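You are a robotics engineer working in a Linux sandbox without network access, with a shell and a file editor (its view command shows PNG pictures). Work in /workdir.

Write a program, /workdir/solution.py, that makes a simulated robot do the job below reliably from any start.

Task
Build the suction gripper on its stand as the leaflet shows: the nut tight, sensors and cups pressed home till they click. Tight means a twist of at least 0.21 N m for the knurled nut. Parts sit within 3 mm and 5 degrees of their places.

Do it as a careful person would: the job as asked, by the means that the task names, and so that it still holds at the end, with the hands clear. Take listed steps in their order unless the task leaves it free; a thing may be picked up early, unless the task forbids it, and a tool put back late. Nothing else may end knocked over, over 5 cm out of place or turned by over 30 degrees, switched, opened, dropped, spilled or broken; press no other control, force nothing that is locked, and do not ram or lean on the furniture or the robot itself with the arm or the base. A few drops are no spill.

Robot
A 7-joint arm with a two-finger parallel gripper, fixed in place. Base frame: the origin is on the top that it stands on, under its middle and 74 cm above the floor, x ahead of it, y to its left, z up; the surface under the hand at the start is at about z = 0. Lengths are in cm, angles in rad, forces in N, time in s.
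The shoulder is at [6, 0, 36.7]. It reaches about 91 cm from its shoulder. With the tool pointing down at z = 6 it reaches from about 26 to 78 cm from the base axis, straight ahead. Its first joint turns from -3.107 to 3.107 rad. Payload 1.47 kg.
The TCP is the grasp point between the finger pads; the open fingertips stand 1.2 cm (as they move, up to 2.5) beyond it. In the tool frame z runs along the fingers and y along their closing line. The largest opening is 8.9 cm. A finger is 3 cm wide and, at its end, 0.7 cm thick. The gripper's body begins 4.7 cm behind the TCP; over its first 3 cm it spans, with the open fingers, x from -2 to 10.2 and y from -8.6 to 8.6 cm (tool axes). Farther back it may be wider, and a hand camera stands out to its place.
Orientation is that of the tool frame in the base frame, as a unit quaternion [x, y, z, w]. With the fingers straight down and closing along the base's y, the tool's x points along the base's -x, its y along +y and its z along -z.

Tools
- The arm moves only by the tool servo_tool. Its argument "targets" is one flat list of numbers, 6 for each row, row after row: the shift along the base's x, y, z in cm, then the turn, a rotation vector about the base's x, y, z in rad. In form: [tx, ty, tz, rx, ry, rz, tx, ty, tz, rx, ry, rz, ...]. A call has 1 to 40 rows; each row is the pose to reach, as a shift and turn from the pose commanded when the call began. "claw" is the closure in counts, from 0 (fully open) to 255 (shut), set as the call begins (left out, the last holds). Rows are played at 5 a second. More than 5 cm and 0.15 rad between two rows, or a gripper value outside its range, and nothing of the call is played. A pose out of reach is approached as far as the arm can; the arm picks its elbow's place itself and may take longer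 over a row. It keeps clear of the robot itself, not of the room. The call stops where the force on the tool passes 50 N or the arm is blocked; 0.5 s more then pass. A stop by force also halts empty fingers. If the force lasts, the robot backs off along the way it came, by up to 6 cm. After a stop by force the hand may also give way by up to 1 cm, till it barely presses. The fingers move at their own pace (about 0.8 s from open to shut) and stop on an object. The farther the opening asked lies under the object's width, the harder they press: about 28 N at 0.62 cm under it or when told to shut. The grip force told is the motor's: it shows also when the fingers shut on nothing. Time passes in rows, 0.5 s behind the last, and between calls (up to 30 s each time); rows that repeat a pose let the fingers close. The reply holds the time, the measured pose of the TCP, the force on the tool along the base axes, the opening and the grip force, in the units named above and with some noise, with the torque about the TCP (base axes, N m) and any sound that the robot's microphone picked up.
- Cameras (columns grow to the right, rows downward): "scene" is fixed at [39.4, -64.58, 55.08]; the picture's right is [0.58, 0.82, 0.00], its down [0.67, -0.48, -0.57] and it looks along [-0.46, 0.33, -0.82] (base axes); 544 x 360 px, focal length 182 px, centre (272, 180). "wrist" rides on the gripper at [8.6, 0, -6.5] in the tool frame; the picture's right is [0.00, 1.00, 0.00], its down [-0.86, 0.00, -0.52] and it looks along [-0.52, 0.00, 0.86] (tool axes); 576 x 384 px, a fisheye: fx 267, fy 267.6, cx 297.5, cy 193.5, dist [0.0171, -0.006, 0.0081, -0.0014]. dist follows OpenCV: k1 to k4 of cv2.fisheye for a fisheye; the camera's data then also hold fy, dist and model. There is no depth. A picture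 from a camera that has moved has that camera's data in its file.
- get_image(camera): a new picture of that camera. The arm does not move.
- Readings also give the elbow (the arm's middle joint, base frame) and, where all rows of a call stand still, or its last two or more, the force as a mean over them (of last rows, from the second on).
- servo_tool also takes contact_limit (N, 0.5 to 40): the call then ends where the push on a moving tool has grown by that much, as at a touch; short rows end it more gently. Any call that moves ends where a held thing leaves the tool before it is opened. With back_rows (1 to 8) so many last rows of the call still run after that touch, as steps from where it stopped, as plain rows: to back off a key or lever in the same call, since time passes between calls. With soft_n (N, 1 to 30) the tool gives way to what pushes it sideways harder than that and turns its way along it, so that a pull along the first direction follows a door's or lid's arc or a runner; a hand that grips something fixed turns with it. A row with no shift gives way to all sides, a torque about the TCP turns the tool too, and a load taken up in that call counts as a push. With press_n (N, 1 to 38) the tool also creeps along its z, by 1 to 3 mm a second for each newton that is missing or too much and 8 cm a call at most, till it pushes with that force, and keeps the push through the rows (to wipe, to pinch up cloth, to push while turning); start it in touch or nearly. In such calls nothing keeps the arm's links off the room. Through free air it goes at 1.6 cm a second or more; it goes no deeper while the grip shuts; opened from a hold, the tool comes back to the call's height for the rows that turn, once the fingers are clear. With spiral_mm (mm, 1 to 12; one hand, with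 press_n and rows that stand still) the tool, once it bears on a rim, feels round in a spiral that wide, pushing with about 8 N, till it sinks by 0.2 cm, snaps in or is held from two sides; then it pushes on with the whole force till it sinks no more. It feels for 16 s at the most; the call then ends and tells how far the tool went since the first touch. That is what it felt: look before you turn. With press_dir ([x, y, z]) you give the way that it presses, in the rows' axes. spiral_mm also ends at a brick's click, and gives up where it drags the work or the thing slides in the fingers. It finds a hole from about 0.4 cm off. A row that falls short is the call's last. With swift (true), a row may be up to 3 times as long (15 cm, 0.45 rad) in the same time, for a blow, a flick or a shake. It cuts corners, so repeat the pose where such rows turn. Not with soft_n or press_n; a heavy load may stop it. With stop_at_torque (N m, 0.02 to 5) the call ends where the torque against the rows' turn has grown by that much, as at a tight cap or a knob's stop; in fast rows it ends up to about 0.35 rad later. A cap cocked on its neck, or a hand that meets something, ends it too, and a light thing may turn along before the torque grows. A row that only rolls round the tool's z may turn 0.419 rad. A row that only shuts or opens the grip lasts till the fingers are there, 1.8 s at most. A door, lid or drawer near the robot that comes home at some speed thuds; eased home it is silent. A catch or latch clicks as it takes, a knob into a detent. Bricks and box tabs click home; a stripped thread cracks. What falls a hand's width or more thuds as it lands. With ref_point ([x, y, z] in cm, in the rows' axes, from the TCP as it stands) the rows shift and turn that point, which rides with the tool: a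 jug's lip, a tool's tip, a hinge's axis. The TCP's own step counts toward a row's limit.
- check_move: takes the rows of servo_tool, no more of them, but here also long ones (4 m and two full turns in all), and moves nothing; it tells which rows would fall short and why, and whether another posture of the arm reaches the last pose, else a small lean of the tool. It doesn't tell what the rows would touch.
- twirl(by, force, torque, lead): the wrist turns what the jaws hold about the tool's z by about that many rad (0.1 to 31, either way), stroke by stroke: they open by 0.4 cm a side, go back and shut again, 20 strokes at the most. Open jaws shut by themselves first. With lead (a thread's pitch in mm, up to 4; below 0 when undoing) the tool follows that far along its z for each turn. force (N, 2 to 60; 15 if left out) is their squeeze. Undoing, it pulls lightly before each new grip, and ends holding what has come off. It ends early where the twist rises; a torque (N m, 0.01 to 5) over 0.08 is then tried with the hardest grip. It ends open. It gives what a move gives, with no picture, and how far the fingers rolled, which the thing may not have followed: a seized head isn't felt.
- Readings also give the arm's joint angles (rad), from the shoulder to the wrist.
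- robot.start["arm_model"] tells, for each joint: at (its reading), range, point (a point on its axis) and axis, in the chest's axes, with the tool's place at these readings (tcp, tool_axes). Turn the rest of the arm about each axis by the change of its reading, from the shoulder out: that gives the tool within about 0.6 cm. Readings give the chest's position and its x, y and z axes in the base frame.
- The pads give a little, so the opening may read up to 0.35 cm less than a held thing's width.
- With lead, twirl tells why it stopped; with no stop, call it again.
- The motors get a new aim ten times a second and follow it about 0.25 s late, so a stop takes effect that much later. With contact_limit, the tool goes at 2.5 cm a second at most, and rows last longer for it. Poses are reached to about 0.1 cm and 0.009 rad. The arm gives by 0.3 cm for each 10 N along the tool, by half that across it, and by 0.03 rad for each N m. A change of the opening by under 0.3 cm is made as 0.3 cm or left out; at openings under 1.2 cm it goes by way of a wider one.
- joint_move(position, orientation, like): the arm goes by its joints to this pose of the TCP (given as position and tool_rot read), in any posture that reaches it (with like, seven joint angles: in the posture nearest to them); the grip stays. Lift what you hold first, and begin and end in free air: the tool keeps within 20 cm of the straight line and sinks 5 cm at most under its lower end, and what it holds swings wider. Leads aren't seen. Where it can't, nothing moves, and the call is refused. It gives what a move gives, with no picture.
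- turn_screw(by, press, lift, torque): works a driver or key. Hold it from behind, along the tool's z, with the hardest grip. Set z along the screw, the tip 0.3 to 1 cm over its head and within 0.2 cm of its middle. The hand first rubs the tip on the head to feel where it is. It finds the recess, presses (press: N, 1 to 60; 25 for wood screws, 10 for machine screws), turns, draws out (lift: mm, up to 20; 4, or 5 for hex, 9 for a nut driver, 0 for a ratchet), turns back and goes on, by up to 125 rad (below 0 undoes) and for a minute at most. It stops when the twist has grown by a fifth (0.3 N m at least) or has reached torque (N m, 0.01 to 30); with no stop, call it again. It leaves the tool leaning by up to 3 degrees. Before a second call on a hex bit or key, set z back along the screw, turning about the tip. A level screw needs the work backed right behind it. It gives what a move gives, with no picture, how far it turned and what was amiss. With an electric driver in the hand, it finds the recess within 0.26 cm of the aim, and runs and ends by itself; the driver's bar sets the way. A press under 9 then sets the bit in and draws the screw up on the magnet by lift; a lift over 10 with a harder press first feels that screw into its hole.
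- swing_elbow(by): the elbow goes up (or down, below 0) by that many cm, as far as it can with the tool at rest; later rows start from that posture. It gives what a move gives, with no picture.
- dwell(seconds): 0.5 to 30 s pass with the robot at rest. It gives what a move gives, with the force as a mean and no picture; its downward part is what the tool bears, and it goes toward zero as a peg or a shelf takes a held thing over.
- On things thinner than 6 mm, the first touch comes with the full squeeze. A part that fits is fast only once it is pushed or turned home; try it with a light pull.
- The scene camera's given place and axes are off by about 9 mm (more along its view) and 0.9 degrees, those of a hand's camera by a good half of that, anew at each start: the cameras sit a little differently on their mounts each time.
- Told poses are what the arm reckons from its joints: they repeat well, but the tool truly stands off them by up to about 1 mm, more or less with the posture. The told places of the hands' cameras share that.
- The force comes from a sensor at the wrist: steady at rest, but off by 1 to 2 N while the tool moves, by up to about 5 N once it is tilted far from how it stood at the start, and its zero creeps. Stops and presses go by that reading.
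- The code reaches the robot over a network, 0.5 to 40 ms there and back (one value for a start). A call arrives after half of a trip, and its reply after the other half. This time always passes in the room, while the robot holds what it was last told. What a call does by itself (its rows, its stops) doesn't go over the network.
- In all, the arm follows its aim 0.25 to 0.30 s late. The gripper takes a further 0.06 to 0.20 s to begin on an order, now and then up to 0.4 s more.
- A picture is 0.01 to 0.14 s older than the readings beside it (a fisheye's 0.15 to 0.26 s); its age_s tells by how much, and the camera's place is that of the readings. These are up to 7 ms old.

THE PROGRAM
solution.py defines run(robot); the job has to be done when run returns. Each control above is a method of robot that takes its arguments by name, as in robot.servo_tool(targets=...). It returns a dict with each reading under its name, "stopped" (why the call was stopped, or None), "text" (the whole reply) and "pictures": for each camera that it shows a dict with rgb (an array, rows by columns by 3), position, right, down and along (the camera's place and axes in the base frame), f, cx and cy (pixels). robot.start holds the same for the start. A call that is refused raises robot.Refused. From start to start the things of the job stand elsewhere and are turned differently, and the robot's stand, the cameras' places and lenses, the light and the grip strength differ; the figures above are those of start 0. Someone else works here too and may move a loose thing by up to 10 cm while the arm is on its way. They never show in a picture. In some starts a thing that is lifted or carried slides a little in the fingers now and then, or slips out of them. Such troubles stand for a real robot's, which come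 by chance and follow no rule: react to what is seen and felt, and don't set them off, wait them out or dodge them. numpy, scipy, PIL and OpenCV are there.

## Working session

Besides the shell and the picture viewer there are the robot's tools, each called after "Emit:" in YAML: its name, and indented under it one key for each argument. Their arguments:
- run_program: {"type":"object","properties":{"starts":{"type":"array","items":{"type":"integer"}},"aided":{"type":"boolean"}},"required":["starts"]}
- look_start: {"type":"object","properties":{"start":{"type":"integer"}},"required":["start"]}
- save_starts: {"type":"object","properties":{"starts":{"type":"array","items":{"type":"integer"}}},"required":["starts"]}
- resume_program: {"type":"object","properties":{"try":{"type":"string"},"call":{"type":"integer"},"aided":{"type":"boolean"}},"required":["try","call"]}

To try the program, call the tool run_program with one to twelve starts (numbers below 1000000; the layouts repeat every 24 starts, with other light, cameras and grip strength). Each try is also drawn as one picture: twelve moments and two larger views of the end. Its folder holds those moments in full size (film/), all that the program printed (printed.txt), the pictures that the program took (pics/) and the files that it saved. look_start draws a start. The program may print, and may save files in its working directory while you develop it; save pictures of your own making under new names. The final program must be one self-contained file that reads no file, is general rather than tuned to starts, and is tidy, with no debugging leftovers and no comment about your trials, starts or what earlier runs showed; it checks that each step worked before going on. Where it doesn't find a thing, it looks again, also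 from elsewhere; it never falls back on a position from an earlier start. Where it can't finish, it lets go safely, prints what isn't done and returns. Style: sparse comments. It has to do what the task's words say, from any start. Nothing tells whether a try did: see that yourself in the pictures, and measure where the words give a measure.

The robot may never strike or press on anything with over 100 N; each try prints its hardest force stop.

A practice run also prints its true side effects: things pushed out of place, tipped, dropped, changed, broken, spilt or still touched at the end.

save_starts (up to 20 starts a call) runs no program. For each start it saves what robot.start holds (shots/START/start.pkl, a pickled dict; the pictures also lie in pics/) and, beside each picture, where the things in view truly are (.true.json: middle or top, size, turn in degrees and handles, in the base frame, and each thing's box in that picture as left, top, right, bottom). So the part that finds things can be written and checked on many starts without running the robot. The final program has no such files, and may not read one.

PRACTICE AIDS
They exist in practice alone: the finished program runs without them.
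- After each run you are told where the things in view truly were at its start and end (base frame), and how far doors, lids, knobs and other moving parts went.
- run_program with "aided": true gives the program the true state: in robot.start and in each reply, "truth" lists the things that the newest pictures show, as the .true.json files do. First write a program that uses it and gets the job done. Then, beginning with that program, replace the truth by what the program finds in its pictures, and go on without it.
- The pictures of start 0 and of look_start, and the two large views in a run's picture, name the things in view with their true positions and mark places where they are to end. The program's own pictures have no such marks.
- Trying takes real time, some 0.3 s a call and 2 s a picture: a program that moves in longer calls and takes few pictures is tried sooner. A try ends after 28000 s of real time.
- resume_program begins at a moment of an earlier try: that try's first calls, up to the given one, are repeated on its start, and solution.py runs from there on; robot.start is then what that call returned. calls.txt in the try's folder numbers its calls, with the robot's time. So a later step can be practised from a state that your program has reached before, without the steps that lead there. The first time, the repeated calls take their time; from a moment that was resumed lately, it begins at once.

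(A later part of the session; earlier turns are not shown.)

```bash
cd /workdir && cat src/70_job.py
```

```text
# ---------------------------------------------------------------- the job

# The steps of the leaflet: the part, what it goes on, and its seat there.
STEPS = ([('carrier', 'stand', (0, 0, BLOCK_TOP))] + [('stem', 'carrier', (x, y, 0.07)) for x, y in CORNERS]
         + [('guide', 'carrier', (0, 0, 2.4)), ('nut', 'guide', (0, 0, 0.8))]
         + [('sensor', 'guide', (x, y, -0.17)) for x, y in GROMMETS]
         + [('cup', 'guide', (x, y, 3.2)) for x, y in CORNERS])
# How far above its seat a part can first touch, and how far above it it may rest once it is in its hole.
ENTRY = {'carrier': (4.55, 0.3), 'stem': (0.93, 0.35), 'guide': (4.0, 0.3), 'nut': (1.35, 1.0), 'sensor': (1.2, 0.6),
         'cup': (0.78, 0.4)}
# Where to look, in the stand's axes, from how far, and how the camera is turned.
SURVEY = [(0, 0, 24, 1.5), (-14, 9, 32, 1.0), (-36, 2, 32, 0), (-18, -10, 32, -0.7), (0, -2, 24, -1.5),
          (13, -16, 32, -0.7), (33, -14, 32, 0), (33, 9, 32, 0), (13, 8, 30, 0.7)]
NUT_TORQUE = 0.3
LEAST_NUT_TORQUE = 0.25
THREAD_MM = 1.25
MOST_PUSH = 30


class Builder:
    def __init__(self, robot):
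        self.robot, self.world = robot, World()
        self.arm = Arm(robot, self.world)
        self.planner = Planner(self.world, self.arm.chain)
        self.searches, self.imprint, self.released = 0, None, None

    @property
    def to_do(self):
        return [step for step in STEPS if step not in self.world.mounted]

    def seat(self, step):
        """The body that a step's part goes on, and the part's pose there; None while that body is not mounted."""
        base = next((b for b in (self.world.stand, *self.world.mounted.values()) if b.kind == step[1]), None)
        return base and (base, base.T @ pose(step[2]))

    def build(self):
        self.persist(self.find_place)
        self.persist(self.clear_stand)
        for _ in range(2 * len(STEPS)):
            if self.to_do:
                self.persist(lambda: self.mount(self.to_do[0]))

    def persist(self, action):
        """Repeats an action till it tells that it is through, and sorts things out after each mishap."""
        trouble, mishaps = None, 0
        for _ in range(24):
            try:
                if trouble:
                    self.recover(trouble.where)
                    trouble = None
                through = action()
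                self.arm.chain.barred.clear()
                if through:
                    return
            except Mishap as mishap:
                trouble, mishaps = mishap, mishaps + 1
                if mishaps > 9:
                    break
                print(f'{mishap}; trying again')
        raise trouble or Mishap('no part could be brought into reach')

    # ------------------------------------------------------------ looking

    def find_place(self):
        arm, world = self.arm, self.world
        views = [arm.look()]
        for turn in (0, 1.5, -1.5, 0.7):
            world.stand = stand = find_stand(views)
            if stand:
                views += arm.look_at(stand.T[:3, 3], 44, turn)
                stand = find_stand(views)
                if stand and merit(stand) > 0.35 and find_leaflet(stand.T, views).score > 0.4:
                    break
            views += arm.look_at(unvisited(views), 46, -turn)
        else:
            world.stand = None
            raise Mishap('the stand was not found')
        world.stand, world.holder, world.loose = stand, None, []
        world.find_bounds(views)
        views += self.survey()
        arm.mount = calibrate([stand], views, world.things, arm.mount)
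        world.find_bounds(views)
        world.find_frames(views)
        arm.mount = calibrate([b for b in world.things if b.kind in ('stand', *FRAMES)], views, world.things, arm.mount)
        world.find_small(views)
        debug_world(self, views)  # DEBUG
        if any(map(world.lacking, COUNTS)):
            self.search()
        return True

    def survey(self, turned=0.0):
        return [view for x, y, distance, turn in SURVEY
                for view in self.arm.look_at(apply(self.world.stand.T, (x, y, 0)), distance, wrap(turn + turned))]

    def look_round(self, point, distance, count=3):
        turns = np.linspace(-1.3, 1.3, count) + 0.3 * np.sin(self.searches)
        return [view for turn in turns for view in self.arm.look_at(point, distance, turn, (0, 0.7, 0.35))]

    def search(self, where=None):
        """Looks near a place, then all over the table and round the stand, till no part is lacking."""
        world, views = self.world, []
        self.searches += 1
        for stage in ('near', 'table', 'stand')[where is None:]:
            self.mind_frames()
            if stage == 'near':
                views += self.look_round(where * (1, 1, 0), 28)
            elif stage == 'table':
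                views += self.survey((0.6, -0.6, 1.2)[self.searches % 3])
                world.find_bounds(views)
            else:
                for k, at in enumerate(ring(8, 2, 5)):
                    views += self.arm.look_at(apply(world.stand.T, at), 22, wrap(1.26 * k + self.searches) / 2, (0.7, 0.35))
            world.update(views, [(step[0], self.seat(step)[1]) for step in self.to_do if self.seat(step)])
            if not any(map(world.lacking, COUNTS)):
                break
        self.mind_frames()
        debug_world(self, views)  # DEBUG

    def mind_frames(self):
        """Keeps the hand high while a frame may stand up somewhere unseen."""
        self.arm.cruise = HIGH_CRUISE if any(map(self.world.lacking, FRAMES)) else CRUISE

    def refind(self, part):
        """Fixes a part's place from close by, and checks that its neighbours have stayed."""
        world, views = self.world, [self.arm.look()]
        for other in world.loose + [world.holder] * bool(world.holder):
            if other is not part and np.linalg.norm(other.centre - part.centre) < 18 and world.has_left(other, views):
                raise Mishap(f'a {other.kind} has moved', other.centre)
        if not world.confirms(part, views):
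            say(f'   doubt@{self.robot.n} {part.score:.2f} {part.seen}')  # DEBUG
            views += self.look_round(part.centre, 22, 2)
            if not world.confirms(part, views, True):
                world.loose.remove(part)
                world.ghosts.append(part)
                raise Mishap(f'the {part.kind} is not where it was', part.centre)

    def learn_hold(self):
        """Notes how a small part looks in the fingers while it still rests where it was."""
        arm, part, view = self.arm, self.arm.held, self.arm.look()
        level = from_axes(0 * Z, np.cross(arm.tool[:3, 1], Z), Z)[:3, :3]
        was = part.T  # DEBUG
        fit(part, [view], self.world.things, (0.1, 0.1, 0.02, 0.002, 0.005, 0), (4, 3, 2, 2), level)
        say(f'   learn@{self.robot.n} {(inv(arm.tool) @ part.T - inv(arm.tool) @ was)[:3, 3].round(2)} {part.score:.2f} {part.seen}', truly(self.robot.truth, part))  # DEBUG
        arm.hold = inv(arm.tool) @ part.T
        if part.seen * part.score > 6:
            self.imprint = Match(view, part, self.world.things)
            self.imprint.search(3)

    def check_hold(self, view):
        """Finds how the part sits in the fingers, where it may have slid down, been pushed up or swung."""
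        arm, part = self.arm, self.arm.held
        axes, pads = arm.tool[:3, :3], apply(arm.tool, 1.8 * Z)
        spread = (0.2, 0.05, 0.2, 0.005, 0.06, 0.02) if part.kind in FRAMES else (0.06, 0.03, 0.08, 0.002, 0.015, 0)

        def fitted(drop, swing):
            T = shifted(nudged(part.T, np.r_[0 * Z, swing * Y], pads, axes), -drop * Z)
            return fit(Body(part.kind, T), [view], self.world.things, spread, (4, 3, 2, 2), axes, pads, self.imprint)

        best = firm = slid = fitted(0, 0)
        if merit(firm) < (0.5 if part.kind == 'cup' else 0.75):
            swings = (0, 0.07, -0.07, 0.14, -0.14) if self.imprint and part.kind in ('stem', 'sensor') else (0,)
            drops = np.arange(-0.5, 1.1 if part.kind in FRAMES else 1.8, 0.25)
            slid = max((fitted(drop, swing) for drop in drops for swing in swings), key=merit)
            if merit(slid) > max(merit(firm) + 0.15, 0.38 if self.imprint and firm.seen else 0.45):
                best = slid
        debug_hold(self, firm, slid, best)  # DEBUG
        part.T, arm.hold = best.T, inv(arm.tool) @ best.T

    # ------------------------------------------------------------ handling

    def take(self, part, plan):
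        """Grips and lifts a part by the grasp that plan gives; returns that grasp, or None where there is none."""
        arm = self.arm
        for _ in range(3):
            grasp = plan(part)
            if grasp is None:
                return None
            say(f' take {part.kind} {fmt(part.T)} by {fmt(grasp.tool)} open {grasp.opening:.1f} cost {grasp.cost:.2f} legs {len(grasp.way)}', grasp.place is not None and fmt(grasp.place))  # DEBUG
            arm.set_width(grasp.opening)
            arm.travel(grasp.way[-1])
            before = part.T
            self.refind(part)
            change = part.T @ inv(before)
            debug_part(self, part, 'seen')  # DEBUG
            if np.linalg.norm(apply(change, grasp.point) - grasp.point) < 0.4 and np.trace(change[:3, :3]) > 2.98:
                break
        else:
            raise Mishap(f'the {part.kind} does not lie still', part.centre)
        way = [change @ T for T in grasp.way]
        if arm.off(grasp.way[-1]) > 1:
            arm.travel(way[-1])
        for k in range(len(way) - 2, -1, -1):
            if arm.creep(way[k], 5) > 0.3:
                self.back_out(way[k + 1:])
                arm.chain.barred.append(way[0])
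                raise Mishap(f'the way to the {part.kind} is blocked', part.centre)
        arm.line(way[0], rest=1)
        arm.set_width(0)
        if not 0.6 * grasp.width < arm.width < pinched(part, arm.tool, grasp.width) + 0.3:
            say('   width', arm.width)  # DEBUG
            arm.set_width(grasp.opening)
            self.back_out(way[1:])
            raise Mishap(f'the grip on the {part.kind} failed', part.centre)
        point = apply(inv(arm.tool) @ change, grasp.point)
        arm.held, arm.hold = part, pose(-point[1] * Y) @ inv(arm.tool) @ part.T
        part.T = arm.tool @ arm.hold
        self.world.loose.remove(part)
        say('   width', arm.width, 'point', point.round(2))  # DEBUG
        self.imprint = None
        if part.kind not in FRAMES:
            self.learn_hold()
        self.back_out(way[1:])
        return grasp

    def back_out(self, way):
        for T in way:
            self.arm.line(T, step=1.5)

    def let_go(self):
        arm = self.arm
        part, arm.held = arm.held, None
        arm.set_width(min(max(arm.width, pinched(part, arm.tool, arm.width)) + 1.4, OPEN))

    def rise(self, least=0.0):
        arm = self.arm
        arm.shift(max(least, arm.cruise + 0.3 - arm.lowest(arm.tool)) * Z, step=1.5, rest=2)

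    def put_down(self, place):
        """Sets the held part on the table, with the tool about at place."""
        arm, world, part = self.arm, self.world, self.arm.held
        arm.travel(shifted(place, (CRUISE + 0.3) * Z))
        view, planned = arm.look(), lean_in_hand(arm.tool, part)
        at = apply(place @ arm.hold, part.shape.centre) * (1, 1, 0)
        self.check_hold(view)
        if not world.is_bare(at, view, part):
            raise Mishap('the place on the table is taken')
        pitch = np.arcsin(place[2, 0]) + np.clip(wrap(lean_in_hand(arm.tool, part) - planned), -0.15, 0.15)
        place = self.planner.set_down(part, arm.hold, arm.width, at, heading(place[:3, 0]), pitch)[0]
        arm.line(shifted(place, 2.2 * Z))
        if arm.creep(shifted(place, -0.4 * Z), 3, 0.2) > 0.7 and not arm.stopped:
            arm.chain.barred.append(place)
            raise Mishap('the arm cannot get down to the table')
        say(f'   put down short {arm.tool[2, 3] - place[2, 3]:.2f}')  # DEBUG
        self.let_go()
        part.T = settled(part)
        self.rise(apply(part.T, part.shape.skin)[:, 2].max() + 2 - arm.lowest(arm.tool))
        world.loose.append(part)
        self.refind(part)
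        debug_part(self, part, 'put')  # DEBUG

    def move_aside(self, part):
        grasp = self.take(part, self.planner.aside)
        if grasp:
            self.put_down(grasp.place)
        return bool(grasp)

    def put_back(self):
        """Sets whatever the hand holds down in the open."""
        arm, part = self.arm, self.arm.held
        lean = lean_in_hand(arm.tool, part)
        for pitch in (lean, lean - np.pi / 2, lean + np.pi / 2, 0):
            place = self.planner.place(part, Grasp(arm.tool, pinched(part, arm.tool, arm.width), None, 0), wrap(pitch), {})
            if place is not None and -0.95 < wrap(pitch) < 1.25:
                return self.put_down(place)
        raise Mishap(f'there is no room for the {part.kind}')

    def recover(self, where):
        self.rise(2)
        if self.arm.held:
            self.put_back()
        elif self.world.table is not None:
            self.arm.set_width(OPEN)
            self.search(where)

    def clear_stand(self):
        """Moves one of the parts away that the growing gripper would shut in; tells whether none is left."""
        world, frames, built = self.world, {'stand': self.world.stand.T}, []
        for kind, base, seat in STEPS:
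            built.append(Body(kind, frames[base] @ pose(seat)))
            frames[kind] = built[-1].T
        for part in sorted((b for b in world.loose if b.kind != 'carrier'), key=lambda b: -b.centre[2]):
            gap = min(b.gap(apply(part.T, part.shape.skin), 11) for b in built)
            world.planned = built
            shut_in = gap < 1 or (gap < 11 and not self.planner.direct(part))
            world.planned = []
            if shut_in and self.move_aside(part):
                return False
        return True

    # ------------------------------------------------------------ mounting

    def mount(self, step):
        """Mounts a step's part, or else brings one nearer to a grasp; tells whether it is mounted."""
        world, kind = self.world, step[0]
        base, seat = self.seat(step)
        parts = sorted((b for b in world.loose if b.kind == kind), key=lambda b: np.linalg.norm((b.T - seat)[:3, 3]))
        if not parts:
            raise Mishap(f'no {kind} was found')
        seated = np.linalg.norm((parts[0].T - seat)[:3, 3]) < 0.3 and tilt(parts[0]) < 0.1
        if seated and (self.released == step or kind in ('stem', 'guide', 'nut')):
            if kind == 'nut':
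                self.arm.set_width(4.2)
                self.arm.travel(pitched(seat[:3, 3] + 9 * Z, azimuth(seat[:, 3])))
                self.tighten(parts[0], seat[2, 3])
                self.rise(5)
            world.loose.remove(parts[0])
            world.mounted[step] = parts[0]
            return True
        if kind == 'guide':
            self.check_stems(base)
        for part in parts:
            if self.take(part, self.planner.direct):
                self.insert(part, base, pose(step[2]))
                self.released = step
                self.confirm(part)
                world.mounted[step] = part
                return True
        neighbours = [b for b in world.loose
                      if b.kind != kind and any(np.linalg.norm(b.centre - p.centre) < 12 for p in parts)]
        if not any(self.move_aside(b) for b in parts + neighbours):
            self.arm.chain.barred.clear()
            world.ghosts += parts
            world.loose = [b for b in world.loose if b not in parts]
            raise Mishap(f'no {kind} can be gripped', parts[0].centre)
        return False

    def check_stems(self, carrier):
        """Makes sure that all stems still stand in their holes before the guide goes over them."""
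        views = self.look_round(carrier.centre, 24, 2)
        if any(b.kind == 'stem' and self.world.has_left(b, views) for b in self.world.mounted.values()):
            raise Mishap('a stem has left its hole', carrier.centre)

    def insert(self, part, base, seat):
        arm, world = self.arm, self.world
        entry, inside = ENTRY[part.kind]
        hover = entry + 2.0
        for _ in range(3):
            arm.travel(shifted(self.planner.over(part, arm.hold, base.T @ seat, hover), hover * Z))
            view = arm.look()
            self.check_hold(view)
            was = base.T  # DEBUG
            fit(base, [view], world.things + [part], (0.15, 0.15, 0.04, 0, 0, 0.012), (4, 3, 2, 2))
            say(f'   base moved {(base.T - was)[:3, 3].round(2)} {np.degrees(turn_between(was, base.T)[2]):.2f} score {base.score:.2f} {base.seen}')  # DEBUG
            goal = self.planner.over(part, arm.hold, base.T @ seat, hover)
            if arm.creep(shifted(goal, (entry + 0.7) * Z), 4, 0.3) < 0.3:
                arm.line(shifted(goal, (entry + 0.6) * Z), rest=2)
            clicks = arm.clicks
            went_in = self.sink(goal, inside)
            if went_in and (part.kind not in ('sensor', 'cup') or self.press(clicks)):
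                break
            arm.shift((goal[2, 3] + hover - arm.tool[2, 3]) * Z, step=0.5)
            if went_in:
                raise Mishap(f'the {part.kind} does not click')
        else:
            raise Mishap(f'the {part.kind} does not go in')
        self.let_go()
        if part.kind == 'nut':
            self.tighten(part, apply(base.T, seat[:3, 3])[2])
        self.rise(5)
        part.T = pose(apply(base.T, seat[:3, 3]), heading(base.T[:3, 0]) * Z)

    def sink(self, goal, inside):
        """Lowers the part into its hole, feeling for it where it lands on the rim."""
        arm = self.arm
        for k in range(4):
            arm.creep(shifted(arm.tool, (goal[2, 3] - 0.3 - arm.tool[2, 3]) * Z), 4, 0.25)
            short = arm.tool[2, 3] - goal[2, 3]
            say(f'   sink short {short:.2f} off {(arm.tool - goal)[:2, 3].round(2)}')  # DEBUG
            if short < inside or k == 3:
                break
            arm.shift(0 * Z, rest=2, press_n=8, spiral_mm=3.5, press_dir=[0, 0, -1])
            if arm.tool[2, 3] - goal[2, 3] > short - 0.25:
                break
        return arm.tool[2, 3] - goal[2, 3] < inside

    def press(self, clicks):
        """Pushes harder step by step till the part clicks."""
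        arm = self.arm
        zero = min(arm.force[2], 2)
        for _ in range(16):
            if arm.clicks > clicks or arm.force[2] - zero > MOST_PUSH:
                break
            arm.shift(-(0.25 if arm.force[2] - zero < 15 else 0.15) * Z, rest=1)
        say('   press', arm.clicks > clicks, arm.force, arm.tool[2, 3])  # DEBUG
        arm.shift(max(arm.force[2] - zero - 3, 0) * 0.04 * Z, rest=1)
        return arm.clicks > clicks

    def tighten(self, nut, seat_level):
        """Turns the nut down till the twist has stopped the wrist twice; it squeezes harder once the nut is down."""
        arm, stops = self.arm, 0
        tips = 0.35 + tip_depth(2.7)
        arm.line(pitched(nut.T[:3, 3] + tips * Z, heading(arm.tool[:3, 0])), step=0.5, rest=1)
        for k in range(9):
            if arm.tool[2, 3] < seat_level + tips - 0.15:
                arm.shift((seat_level + tips + 0.1 - arm.tool[2, 3]) * Z, rest=1)
            arm.note(self.robot.twirl(by=3 if stops else 20, lead=THREAD_MM, force=35 if stops or k > 2 else 15,
                                      torque=NUT_TORQUE if k < 4 else LEAST_NUT_TORQUE))
            stops += 'torque' in (arm.stopped or '')
            if stops == 2:
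                say(f'   tight at {arm.tool[2, 3] - seat_level - tips:.2f}')  # DEBUG
                return
        raise Mishap('the nut does not get tight', nut.centre)

    def confirm(self, part):
        """Checks by eye, from up to three sides, that a part sits in its seat."""
        arm, seat, views = self.arm, part.T, []
        for turn in (None, 1.2, -1.2):
            views += [arm.look()] if turn is None else arm.look_at(part.centre, 19, turn, (0, 0.35))
            part.T = seat
            fit(part, views, self.world.things, (0.15, 0.15, 0.03, 0, 0, 0.01 * (part.kind in FRAMES)), (4, 3, 2, 2))
            say(f'   confirm {part.kind} {(part.T - seat)[:3, 3].round(2)} score {part.score:.2f} {part.seen}')  # DEBUG
            debug_part(self, part, 'mounted')  # DEBUG
            if merit(part) > PLAIN[part.kind] and np.linalg.norm((part.T - seat)[:3, 3]) < 0.28:
                return
        raise Mishap(f'the {part.kind} is not in its seat', part.centre)

    def finish(self):
        """Leaves the hand empty and clear of everything."""
        arm = self.arm
        try:
            if arm.held:
                self.rise(2)
                self.put_back()
        except Mishap as mishap:
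            print(mishap)
        if arm.held:
            depth, arm.held = arm.lowest(arm.tool), None
            arm.creep(shifted(arm.tool, -depth * Z))
            arm.set_width(arm.width + 3)
        arm.shift(max(24 - arm.lowest(arm.tool), 0) * Z)


def run(robot):
    robot = Spy(robot)  # DEBUG
    builder = Builder(robot)
    try:
        builder.build()
    except Mishap as mishap:
        print(f'Giving up: {mishap}.')
    builder.finish()
    left = ', '.join(kind for kind, _, _ in builder.to_do)
    print(f'Not mounted: {left}.' if left else 'The gripper is built.')
    debug_end(builder)  # DEBUG
```

Emit:
run_program:
  starts: [25,29,33,36,37,38,39,40,41,42]
  aided: true

```text
start 25: the program ran to its end; ended at 873 s after 502 calls; force stops 0; side effects: none; picture: runs/024_start25/film.png
truly, at the start (base frame, cm): carrier frame middle [25.1, 26.7, 1.2], turned 2.0 degrees; guide frame middle [28.9, 8.9, 0.5], turned -73.0 degrees; cup stem middle [35.2, 25.9, 3.2], turned 136.0 degrees; cup stem middle [82.3, 33.3, 3.2], turned 176.0 degrees; cup stem middle [70.7, 3.3, 3.2], turned 3.0 degrees; cup stem middle [57.2, 32.0, 3.2], turned 72.0 degrees; suction cup middle [52.5, 16.0, 1.1], turned -113.0 degrees; suction cup middle [47.3, 28.2, 1.1], turned 69.0 degrees; suction cup middle [72.4, 9.6, 1.1], turned -177.0 degrees; board sensor middle [41.1, 29.5, 2.0], turned -15.0 degrees; board sensor middle [65.1, 32.1, 2.0], turned 17.0 degrees; knurled nut middle [46.1, 13.5, 0.8], turned 77.0 degrees
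truly, at the end (base frame, cm): carrier frame middle [48.0, 21.5, 7.4], turned 0.0 degrees; guide frame middle [48.0, 21.6, 9.1], turned 180.0 degrees; cup stem middle [42.5, 17.3, 9.4], turned 94.0 degrees; cup stem middle [53.5, 17.3, 9.4], turned 13.0 degrees; cup stem middle [42.6, 25.7, 9.4], turned 40.0 degrees; suction cup middle [42.6, 25.7, 12.9], turned -87.0 degrees; suction cup middle [42.5, 17.3, 12.9], turned -33.0 degrees; suction cup middle [53.6, 25.7, 12.9], turned -162.0 degrees; suction cup middle [53.5, 17.3, 12.9], turned 84.0 degrees; board sensor middle [42.5, 21.6, 10.4], turned -55.0 degrees; board sensor middle [53.5, 21.5, 10.4], turned -11.0 degrees; knurled nut middle [48.0, 21.5, 10.1], turned -65.0 degrees; leaflet middle [48.0, 47.4, 13.3], turned 0.0 degrees; parts holder middle [66.7, 18.2, 0.8], turned 3.0 degrees
the stem is not where it was; trying again | The gripper is built. [502 calls, 98 pictures, 1211 s, cpu 49]

start 29: the program ran to its end; ended at 1096 s after 641 calls; force stops 0; side effects: none; picture: runs/024_start29/film.png
truly, at the start (base frame, cm): carrier frame middle [33.6, 10.1, 1.2], turned 127.0 degrees; guide frame middle [20.4, 29.6, 0.5], turned 92.0 degrees; cup stem middle [52.3, 8.1, 3.2], turned -95.0 degrees; cup stem middle [72.1, 44.6, 3.2], turned 73.0 degrees; cup stem middle [49.3, 16.3, 3.2], turned -74.0 degrees; suction cup middle [68.0, 34.9, 1.1], turned -96.0 degrees; suction cup middle [42.5, 36.1, 1.1], turned 167.0 degrees; suction cup middle [50.0, 30.4, 1.1], turned 90.0 degrees; suction cup middle [57.9, 11.6, 1.1], turned 96.0 degrees; board sensor middle [62.2, 12.4, 2.0], turned 126.0 degrees; board sensor middle [58.9, -1.5, 2.0], turned 45.0 degrees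; knurled nut middle [77.2, 14.4, 0.8], turned 123.0 degrees; leaflet middle [39.0, 50.7, 13.3], turned -1.0 degrees
truly, at the end (base frame, cm): carrier frame middle [43.0, 26.5, 7.4], turned -180.0 degrees; guide frame middle [42.9, 26.5, 9.1], turned 0.0 degrees; cup stem middle [37.5, 30.7, 9.4], turned -104.0 degrees; cup stem middle [48.5, 30.7, 9.4], turned 35.0 degrees; cup stem middle [48.5, 22.3, 9.4], turned -82.0 degrees; cup stem middle [37.5, 22.3, 9.4], turned -95.0 degrees; suction cup middle [48.5, 22.3, 12.9], turned 170.0 degrees; suction cup middle [48.5, 30.7, 12.9], turned -60.0 degrees; suction cup middle [37.5, 22.3, 12.9], turned 55.0 degrees; suction cup middle [37.5, 30.7, 12.9], turned -171.0 degrees; board sensor middle [37.4, 26.5, 10.4], turned 114.0 degrees; board sensor middle [48.4, 26.5, 10.4], turned 46.0 degrees; knurled nut middle [43.0, 26.5, 10.1], turned 77.0 degrees; leaflet middle [39.0, 50.7, 13.3], turned -1.0 degrees; parts holder middle [66.0, 25.5, 0.8], turned 0.0 degrees
the guide slipped out; trying again | the guide slipped out; trying again | the grip on the cup failed; trying again | the cup slipped out; trying again | the cup slipped out; trying again | the cup slipped out; trying again | The gripper is built. [641 calls, 127 pictures, 1567 s, cpu 69]

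start 33: the program ran to its end; ended at 1639 s after 789 calls; force stops 0; side effects: none; picture: runs/024_start33/film.png
truly, at the start (base frame, cm): carrier frame middle [13.3, 30.3, 1.2], turned 3.0 degrees; guide frame middle [-7.3, 28.5, 0.5], turned 31.0 degrees; cup stem middle [33.5, 34.9, 3.2], turned -99.0 degrees; cup stem middle [26.7, 37.6, 3.2], turned 49.0 degrees; cup stem middle [37.2, 20.4, 3.2], turned 57.0 degrees; cup stem middle [41.7, 32.0, 3.2], turned 140.0 degrees; suction cup middle [50.6, 11.7, 1.1], turned 148.0 degrees; suction cup middle [43.0, 25.8, 1.1], turned -141.0 degrees; suction cup middle [41.4, 12.4, 1.1], turned -76.0 degrees; suction cup middle [70.8, 33.4, 1.1], turned -78.0 degrees; board sensor middle [62.4, 13.4, 2.0], turned 152.0 degrees; board sensor middle [58.7, 41.7, 2.0], turned -99.0 degrees; knurled nut middle [63.5, 29.8, 2.4], turned -13.0 degrees; leaflet middle [34.2, 52.5, 13.3], turned 1.0 degrees; parts holder middle [56.0, 25.5, 0.8], turned 0.0 degrees
truly, at the end (base frame, cm): carrier frame middle [33.0, 26.5, 7.4], turned 1.0 degrees; guide frame middle [32.9, 26.6, 9.1], turned -179.0 degrees; cup stem middle [27.5, 22.2, 9.4], turned -146.0 degrees; cup stem middle [27.4, 30.6, 9.4], turned 6.0 degrees; cup stem middle [38.5, 22.4, 9.4], turned 27.0 degrees; cup stem middle [38.4, 30.8, 9.4], turned 101.0 degrees; suction cup middle [50.6, 11.7, 1.1], turned 148.0 degrees; suction cup middle [50.9, -6.5, 1.1], turned -176.0 degrees; suction cup middle [41.4, 12.4, 1.1], turned -76.0 degrees; suction cup middle [70.8, 33.4, 1.1], turned -78.0 degrees; board sensor middle [27.4, 26.5, 10.4], turned 143.0 degrees; board sensor middle [35.4, 31.4, 1.5], turned -170.0 degrees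; knurled nut middle [33.0, 26.5, 10.1], turned -65.0 degrees; parts holder middle [56.0, 25.5, 0.8], turned 0.0 degrees; leaflet middle [34.2, 52.5, 13.3], turned 1.0 degrees
the sensor slipped out; trying again | no sensor can be gripped; trying again | no sensor was found; trying again | no sensor was found; trying again | no sensor was found; trying again | no sensor was found; trying again | no sensor was found; trying again | no sensor was found; trying again | no sensor was found; trying again | no sensor was found; trying again | Giving up: no sensor was found. | Not mounted: sensor, cup, cup, cup, cup. [789 calls, 194 pictures, 2296 s, cpu 395]

start 36: the program ran to its end; ended at 420 s after 261 calls; force stops 0; side effects: none; picture: runs/024_start36/film.png
truly, at the start (base frame, cm): carrier frame middle [32.1, -14.3, 1.2], turned 103.0 degrees; guide frame middle [23.7, 5.6, 0.5], turned -62.0 degrees; cup stem middle [17.5, -30.7, 3.2], turned 121.0 degrees; cup stem middle [18.9, -43.5, 3.2], turned 13.0 degrees; cup stem middle [44.3, -68.7, 3.2], turned 22.0 degrees; cup stem middle [40.7, -58.4, 3.2], turned -117.0 degrees; suction cup middle [19.9, -38.1, 1.1], turned 76.0 degrees; suction cup middle [17.6, -71.2, 1.1], turned -167.0 degrees; suction cup middle [24.5, -72.8, 1.1], turned -47.0 degrees; suction cup middle [27.1, -38.1, 2.1], turned 24.0 degrees; board sensor middle [38.7, -35.8, 2.0], turned 68.0 degrees; board sensor middle [-0.4, -60.0, 2.0], turned -152.0 degrees; knurled nut middle [13.2, -45.3, 0.8], turned 25.0 degrees; leaflet middle [52.4, -33.0, 13.3], turned -90.0 degrees
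truly, at the end (base frame, cm): carrier frame middle [26.5, -33.0, 7.4], turned 89.0 degrees; guide frame middle [27.5, 6.9, 0.5], turned -62.0 degrees; cup stem middle [22.4, -27.5, 9.5], turned 100.0 degrees; cup stem middle [30.8, -27.5, 9.5], turned -3.0 degrees; cup stem middle [30.7, -38.6, 9.5], turned -6.0 degrees; cup stem middle [22.3, -38.4, 9.5], turned -147.0 degrees; suction cup middle [8.6, -54.0, 1.1], turned 150.0 degrees; suction cup middle [17.6, -71.2, 1.1], turned -167.0 degrees; suction cup middle [24.5, -72.8, 1.1], turned -47.0 degrees; suction cup middle [3.6, -45.1, 1.1], turned 8.0 degrees; board sensor middle [38.7, -35.8, 2.0], turned 68.0 degrees; board sensor middle [-0.4, -60.0, 2.0], turned -152.0 degrees; knurled nut middle [13.2, -45.3, 0.8], turned 25.0 degrees
the way to the guide is blocked; trying again | there is no clear way; trying again | there is no clear way; trying again | there is no clear way; trying again | there is no clear way; trying again | there is no clear way; trying again | there is no clear way; trying again | there is no clear way; trying again | there is no clear way; trying again | Giving up: there is no clear way. | there is no clear way | Not mounted: guide, nut, sensor, sensor, cup, cup, cup, cup. [261 calls, 53 pictures, 643 s, cpu 45]

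start 37: the program ran to its end; ended at 986 s after 559 calls; force stops 0; side effects: none; picture: runs/024_start37/film.png
truly, at the start (base frame, cm): carrier frame middle [23.3, 28.1, 1.2], turned 160.0 degrees; guide frame middle [2.5, 29.9, 0.5], turned -143.0 degrees; cup stem middle [43.8, 34.4, 3.2], turned 5.0 degrees; cup stem middle [34.0, 3.6, 3.2], turned -176.0 degrees; cup stem middle [59.0, 30.9, 3.2], turned 96.0 degrees; cup stem middle [66.7, 30.6, 3.2], turned 88.0 degrees; suction cup middle [76.1, 12.4, 1.1], turned -74.0 degrees; suction cup middle [76.9, 30.0, 1.1], turned -137.0 degrees; suction cup middle [45.8, 29.5, 1.1], turned -131.0 degrees; suction cup middle [72.3, 24.4, 1.1], turned 25.0 degrees; board sensor middle [43.4, 16.0, 2.0], turned -3.0 degrees; board sensor middle [41.1, 27.5, 2.0], turned 121.0 degrees; knurled nut middle [69.9, 7.9, 0.8], turned -129.0 degrees; leaflet middle [36.6, 48.1, 13.3], turned 1.0 degrees; parts holder middle [61.0, 20.5, 0.8], turned 0.0 degrees
truly, at the end (base frame, cm): carrier frame middle [38.0, 21.5, 7.4], turned 180.0 degrees; guide frame middle [38.1, 21.6, 9.1], turned 180.0 degrees; cup stem middle [32.6, 25.7, 9.4], turned -35.0 degrees; cup stem middle [32.5, 17.3, 9.4], turned 175.0 degrees; cup stem middle [43.5, 17.3, 9.4], turned 65.0 degrees; cup stem middle [43.6, 25.7, 9.4], turned 61.0 degrees; suction cup middle [32.6, 25.7, 12.9], turned -79.0 degrees; suction cup middle [43.6, 25.7, 12.9], turned -160.0 degrees; suction cup middle [32.5, 17.3, 12.9], turned 163.0 degrees; suction cup middle [43.5, 17.3, 12.9], turned 20.0 degrees; board sensor middle [43.6, 21.5, 10.4], turned -26.0 degrees; board sensor middle [32.6, 21.6, 10.4], turned 83.0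 degrees; knurled nut middle [38.0, 21.5, 10.1], turned -169.0 degrees; leaflet middle [36.6, 48.1, 13.3], turned 1.0 degrees; parts holder middle [61.0, 20.5, 0.8], turned 0.0 degrees
the guide slipped out; trying again | a cup has moved; trying again | the cup does not click; trying again | The gripper is built. [559 calls, 98 pictures, 1435 s, cpu 44]

start 38: the program ran to its end; ended at 1366 s after 749 calls; force stops 0; side effects: none; picture: runs/024_start38/film.png
truly, at the start (base frame, cm): carrier frame middle [18.8, 14.3, 1.2], turned 8.0 degrees; guide frame middle [31.2, 39.9, 0.5], turned -129.0 degrees; cup stem middle [38.0, 5.4, 3.2], turned -21.0 degrees; cup stem middle [18.5, -25.0, 3.2], turned 81.0 degrees; cup stem middle [43.8, -23.1, 3.2], turned 74.0 degrees; cup stem middle [39.0, -3.7, 3.2], turned 175.0 degrees; suction cup middle [32.1, 7.1, 2.1], turned -154.0 degrees; suction cup middle [33.7, -2.7, 2.1], turned -152.0 degrees; suction cup middle [19.0, -33.8, 1.1], turned -9.0 degrees; suction cup middle [18.2, -20.0, 1.1], turned 63.0 degrees; board sensor middle [13.0, -14.2, 2.0], turned -32.0 degrees; board sensor middle [25.5, -33.4, 2.0], turned 129.0 degrees; knurled nut middle [34.7, -34.4, 0.8], turned 137.0 degrees; leaflet middle [54.4, 4.7, 13.3], turned -95.0 degrees
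truly, at the end (base frame, cm): carrier frame middle [31.5, 2.0, 7.4], turned 90.0 degrees; guide frame middle [31.5, 2.1, 9.1], turned -90.0 degrees; cup stem middle [27.3, -3.4, 9.4], turned -121.0 degrees; cup stem middle [27.3, 7.5, 9.4], turned 83.0 degrees; cup stem middle [35.7, 7.6, 9.4], turned 39.0 degrees; cup stem middle [35.7, -3.5, 9.4], turned 51.0 degrees; suction cup middle [35.7, -3.5, 12.9], turned -79.0 degrees; suction cup middle [27.3, -3.4, 12.9], turned -174.0 degrees; suction cup middle [35.7, 7.6, 12.9], turned -2.0 degrees; suction cup middle [27.3, 7.5, 12.9], turned 60.0 degrees; board sensor middle [31.5, -3.4, 10.4], turned -59.0 degrees; board sensor middle [31.5, 7.6, 10.4], turned 92.0 degrees; knurled nut middle [31.5, 2.0, 10.1], turned 85.0 degrees; leaflet middle [54.4, 4.7, 13.3], turned -95.0 degrees; parts holder middle [30.5, -21.0, 0.8], turned -90.0 degrees
as moved; trying again | the stem is not where it was; trying again | the nut is not where it was; trying again | the sensor slipped out; trying again | the arm did not get there; trying again | the arm did not get there; trying again | there is no clear way; trying again | there is no clear way; trying again | there is no clear way; trying again | there is no clear way; trying again | there is no clear way; trying again | there is no clear way; trying again | there is no clear way; trying again | there is no clear way; trying again | there is no clear way; trying again | The gripper is built. [749 calls, 148 pictures, 1913 s, cpu 129]

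start 39: the program ran to its end; ended at 1034 s after 568 calls; force stops 0; side effects: none; picture: runs/024_start39/film.png
truly, at the start (base frame, cm): carrier frame middle [10.4, 38.7, 1.2], turned 13.0 degrees; guide frame middle [-7.5, 37.6, 0.5], turned 8.0 degrees; cup stem middle [50.2, 5.9, 3.2], turned 16.0 degrees; cup stem middle [33.6, 12.0, 3.2], turned 57.0 degrees; cup stem middle [18.1, 19.9, 3.2], turned -153.0 degrees; cup stem middle [23.0, 24.3, 3.2], turned -116.0 degrees; suction cup middle [17.5, 32.0, 1.1], turned -167.0 degrees; suction cup middle [52.6, 42.6, 1.1], turned 79.0 degrees; suction cup middle [59.6, 36.9, 2.7], turned 49.0 degrees; suction cup middle [35.6, 24.9, 1.1], turned -83.0 degrees; board sensor middle [46.6, 14.2, 2.0], turned 16.0 degrees; board sensor middle [57.2, 16.2, 2.0], turned -119.0 degrees; knurled nut middle [63.2, 26.8, 0.8], turned -7.0 degrees; parts holder middle [51.0, 30.5, 0.8], turned 0.0 degrees
truly, at the end (base frame, cm): carrier frame middle [28.0, 31.5, 7.4], turned 0.0 degrees; guide frame middle [28.0, 31.4, 9.1], turned 180.0 degrees; cup stem middle [33.5, 27.3, 9.4], turned 9.0 degrees; cup stem middle [22.5, 35.7, 9.4], turned 36.0 degrees; cup stem middle [22.6, 27.3, 9.4], turned 178.0 degrees; cup stem middle [33.5, 35.7, 9.4], turned -142.0 degrees; suction cup middle [33.6, 35.7, 12.9], turned 124.0 degrees; suction cup middle [22.6, 27.3, 12.9], turned 36.0 degrees; suction cup middle [22.5, 35.7, 12.9], turned 14.0 degrees; suction cup middle [33.6, 27.3, 12.9], turned -148.0 degrees; board sensor middle [22.5, 31.4, 10.4], turned -4.0 degrees; board sensor middle [33.5, 31.4, 10.4], turned -151.0 degrees; knurled nut middle [28.0, 31.5, 10.1], turned -45.0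 degrees; leaflet middle [28.5, 57.6, 13.3], turned -2.0 degrees; parts holder middle [51.0, 30.5, 0.8], turned 0.0 degrees
the cup is not where it was; trying again | no carrier can be gripped; trying again | the guide slipped out; trying again | the sensor slipped out; trying again | the cup slipped out; trying again | the cup slipped out; trying again | The gripper is built. [568 calls, 112 pictures, 1466 s, cpu 55]

start 40: the program ran to its end; ended at 994 s after 542 calls; force stops 0; side effects: none; picture: runs/024_start40/film.png
truly, at the start (base frame, cm): carrier frame middle [19.8, 24.7, 1.2], turned 7.0 degrees; guide frame middle [1.8, 33.7, 0.5], turned -119.0 degrees; cup stem middle [34.9, 7.9, 3.2], turned 78.0 degrees; cup stem middle [53.7, 31.5, 3.2], turned 62.0 degrees; cup stem middle [48.6, 12.2, 3.2], turned 128.0 degrees; cup stem middle [74.9, 35.1, 3.2], turned 3.0 degrees; suction cup middle [42.7, 31.4, 1.1], turned 131.0 degrees; suction cup middle [60.1, 5.4, 1.1], turned -134.0 degrees; suction cup middle [69.3, 8.0, 1.1], turned -67.0 degrees; suction cup middle [75.2, 9.1, 1.1], turned -142.0 degrees; board sensor middle [62.5, 37.0, 2.0], turned -36.0 degrees; board sensor middle [52.4, 3.9, 2.0], turned 98.0 degrees; knurled nut middle [40.8, 13.9, 0.8], turned -132.0 degrees; leaflet middle [36.0, 46.6, 13.3], turned -3.0 degrees
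truly, at the end (base frame, cm): carrier frame middle [38.0, 21.5, 7.4], turned -1.0 degrees; guide frame middle [38.1, 21.5, 9.1], turned 179.0 degrees; cup stem middle [32.5, 17.4, 9.4], turned 60.0 degrees; cup stem middle [43.5, 17.2, 9.4], turned 28.0 degrees; cup stem middle [32.7, 25.8, 9.4], turned 111.0 degrees; suction cup middle [32.5, 17.4, 12.9], turned 106.0 degrees; suction cup middle [32.7, 25.8, 12.9], turned -140.0 degrees; suction cup middle [43.5, 17.2, 12.9], turned -74.0 degrees; suction cup middle [43.7, 25.6, 12.9], turned -148.0 degrees; board sensor middle [43.6, 21.4, 10.4], turned -70.0 degrees; board sensor middle [32.6, 21.6, 10.4], turned 94.0 degrees; knurled nut middle [38.0, 21.5, 10.1], turned 96.0 degrees; leaflet middle [36.0, 46.6, 13.3], turned -3.0 degrees; parts holder middle [61.0, 20.5, 0.8], turned 0.0 degrees
the carrier slipped out; trying again | the stem slipped out; trying again | no stem can be gripped; trying again | the stem is not where it was; trying again | The gripper is built. [542 calls, 108 pictures, 1372 s, cpu 69]

start 41: the program ran to its end; ended at 925 s after 571 calls; force stops 0; side effects: none; picture: runs/024_start41/film.png
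truly, at the start (base frame, cm): carrier frame middle [24.0, -11.6, 1.2], turned -3.0 degrees; guide frame middle [15.6, -26.4, 0.5], turned 4.0 degrees; cup stem middle [49.4, -19.5, 3.2], turned -11.0 degrees; cup stem middle [83.5, -8.9, 3.2], turned -120.0 degrees; cup stem middle [63.5, -0.1, 3.2], turned -49.0 degrees; cup stem middle [51.3, -4.5, 3.2], turned 129.0 degrees; suction cup middle [62.1, -10.7, 2.7], turned -179.0 degrees; suction cup middle [78.2, -23.5, 1.1], turned 38.0 degrees; suction cup middle [40.4, -21.9, 1.1], turned 3.0 degrees; suction cup middle [68.1, -28.2, 1.1], turned 41.0 degrees; board sensor middle [49.3, -38.9, 2.0], turned 77.0 degrees; board sensor middle [71.9, -35.2, 2.0], turned -22.0 degrees; knurled nut middle [49.1, -28.9, 0.8], turned 169.0 degrees
truly, at the end (base frame, cm): carrier frame middle [43.0, -13.5, 7.4], turned 0.0 degrees; guide frame middle [42.9, -13.5, 9.1], turned 0.0 degrees; cup stem middle [37.5, -17.7, 9.4], turned 12.0 degrees; cup stem middle [48.5, -17.8, 9.4], turned -55.0 degrees; cup stem middle [37.5, -9.2, 9.4], turned 146.0 degrees; suction cup middle [37.5, -17.7, 12.9], turned -168.0 degrees; suction cup middle [48.5, -9.3, 12.9], turned 103.0 degrees; suction cup middle [37.5, -9.2, 12.9], turned 51.0 degrees; suction cup middle [48.5, -17.8, 12.9], turned 148.0 degrees; board sensor middle [37.4, -13.5, 10.4], turned 122.0 degrees; board sensor middle [48.4, -13.5, 10.4], turned 7.0 degrees; knurled nut middle [43.0, -13.5, 10.1], turned 175.0 degrees; leaflet middle [44.9, 12.7, 13.3], turned 1.0 degrees; parts holder middle [66.0, -14.5, 0.8], turned 0.0 degrees
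the cup does not click; trying again | the cup does not click; trying again | The gripper is built. [571 calls, 102 pictures, 1447 s, cpu 33]

start 42: the program ran to its end; ended at 808 s after 467 calls; force stops 0; side effects: none; picture: runs/024_start42/film.png
truly, at the start (base frame, cm): carrier frame middle [30.9, -19.1, 1.2], turned 18.0 degrees; guide frame middle [31.2, 2.0, 0.5], turned -57.0 degrees; cup stem middle [14.2, -33.7, 3.2], turned 87.0 degrees; cup stem middle [10.6, -51.6, 3.2], turned 71.0 degrees; cup stem middle [20.0, -44.9, 3.2], turned -60.0 degrees; cup stem middle [42.6, -37.0, 3.2], turned -93.0 degrees; suction cup middle [37.6, -43.3, 1.1], turned -172.0 degrees; suction cup middle [19.6, -56.7, 1.1], turned -138.0 degrees; suction cup middle [23.5, -51.8, 2.7], turned 24.0 degrees; suction cup middle [29.9, -48.8, 1.1], turned 109.0 degrees; board sensor middle [43.3, -49.0, 2.0], turned -29.0 degrees; board sensor middle [43.3, -64.9, 2.0], turned -141.0 degrees; knurled nut middle [23.3, -77.6, 0.8], turned 38.0 degrees
truly, at the end (base frame, cm): carrier frame middle [31.5, -38.0, 7.4], turned -90.0 degrees; guide frame middle [31.5, -37.9, 9.1], turned -90.0 degrees; cup stem middle [27.3, -32.5, 9.4], turned 74.0 degrees; cup stem middle [27.3, -43.5, 9.4], turned -78.0 degrees; cup stem middle [35.7, -32.5, 9.4], turned -124.0 degrees; suction cup middle [35.7, -43.5, 12.9], turned 106.0 degrees; suction cup middle [35.7, -32.5, 12.9], turned 147.0 degrees; suction cup middle [27.3, -32.5, 12.9], turned 6.0 degrees; suction cup middle [27.3, -43.5, 12.9], turned 113.0 degrees; board sensor middle [31.6, -32.4, 10.4], turned -54.0 degrees; board sensor middle [31.5, -43.4, 10.4], turned -170.0 degrees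; knurled nut middle [31.5, -38.0, 10.1], turned -11.0 degrees; leaflet middle [56.4, -35.1, 13.3], turned -89.0 degrees; parts holder middle [30.5, -61.0, 0.8], turned -90.0 degrees
the cup does not click; trying again | The gripper is built. [467 calls, 84 pictures, 1234 s, cpu 37]
```

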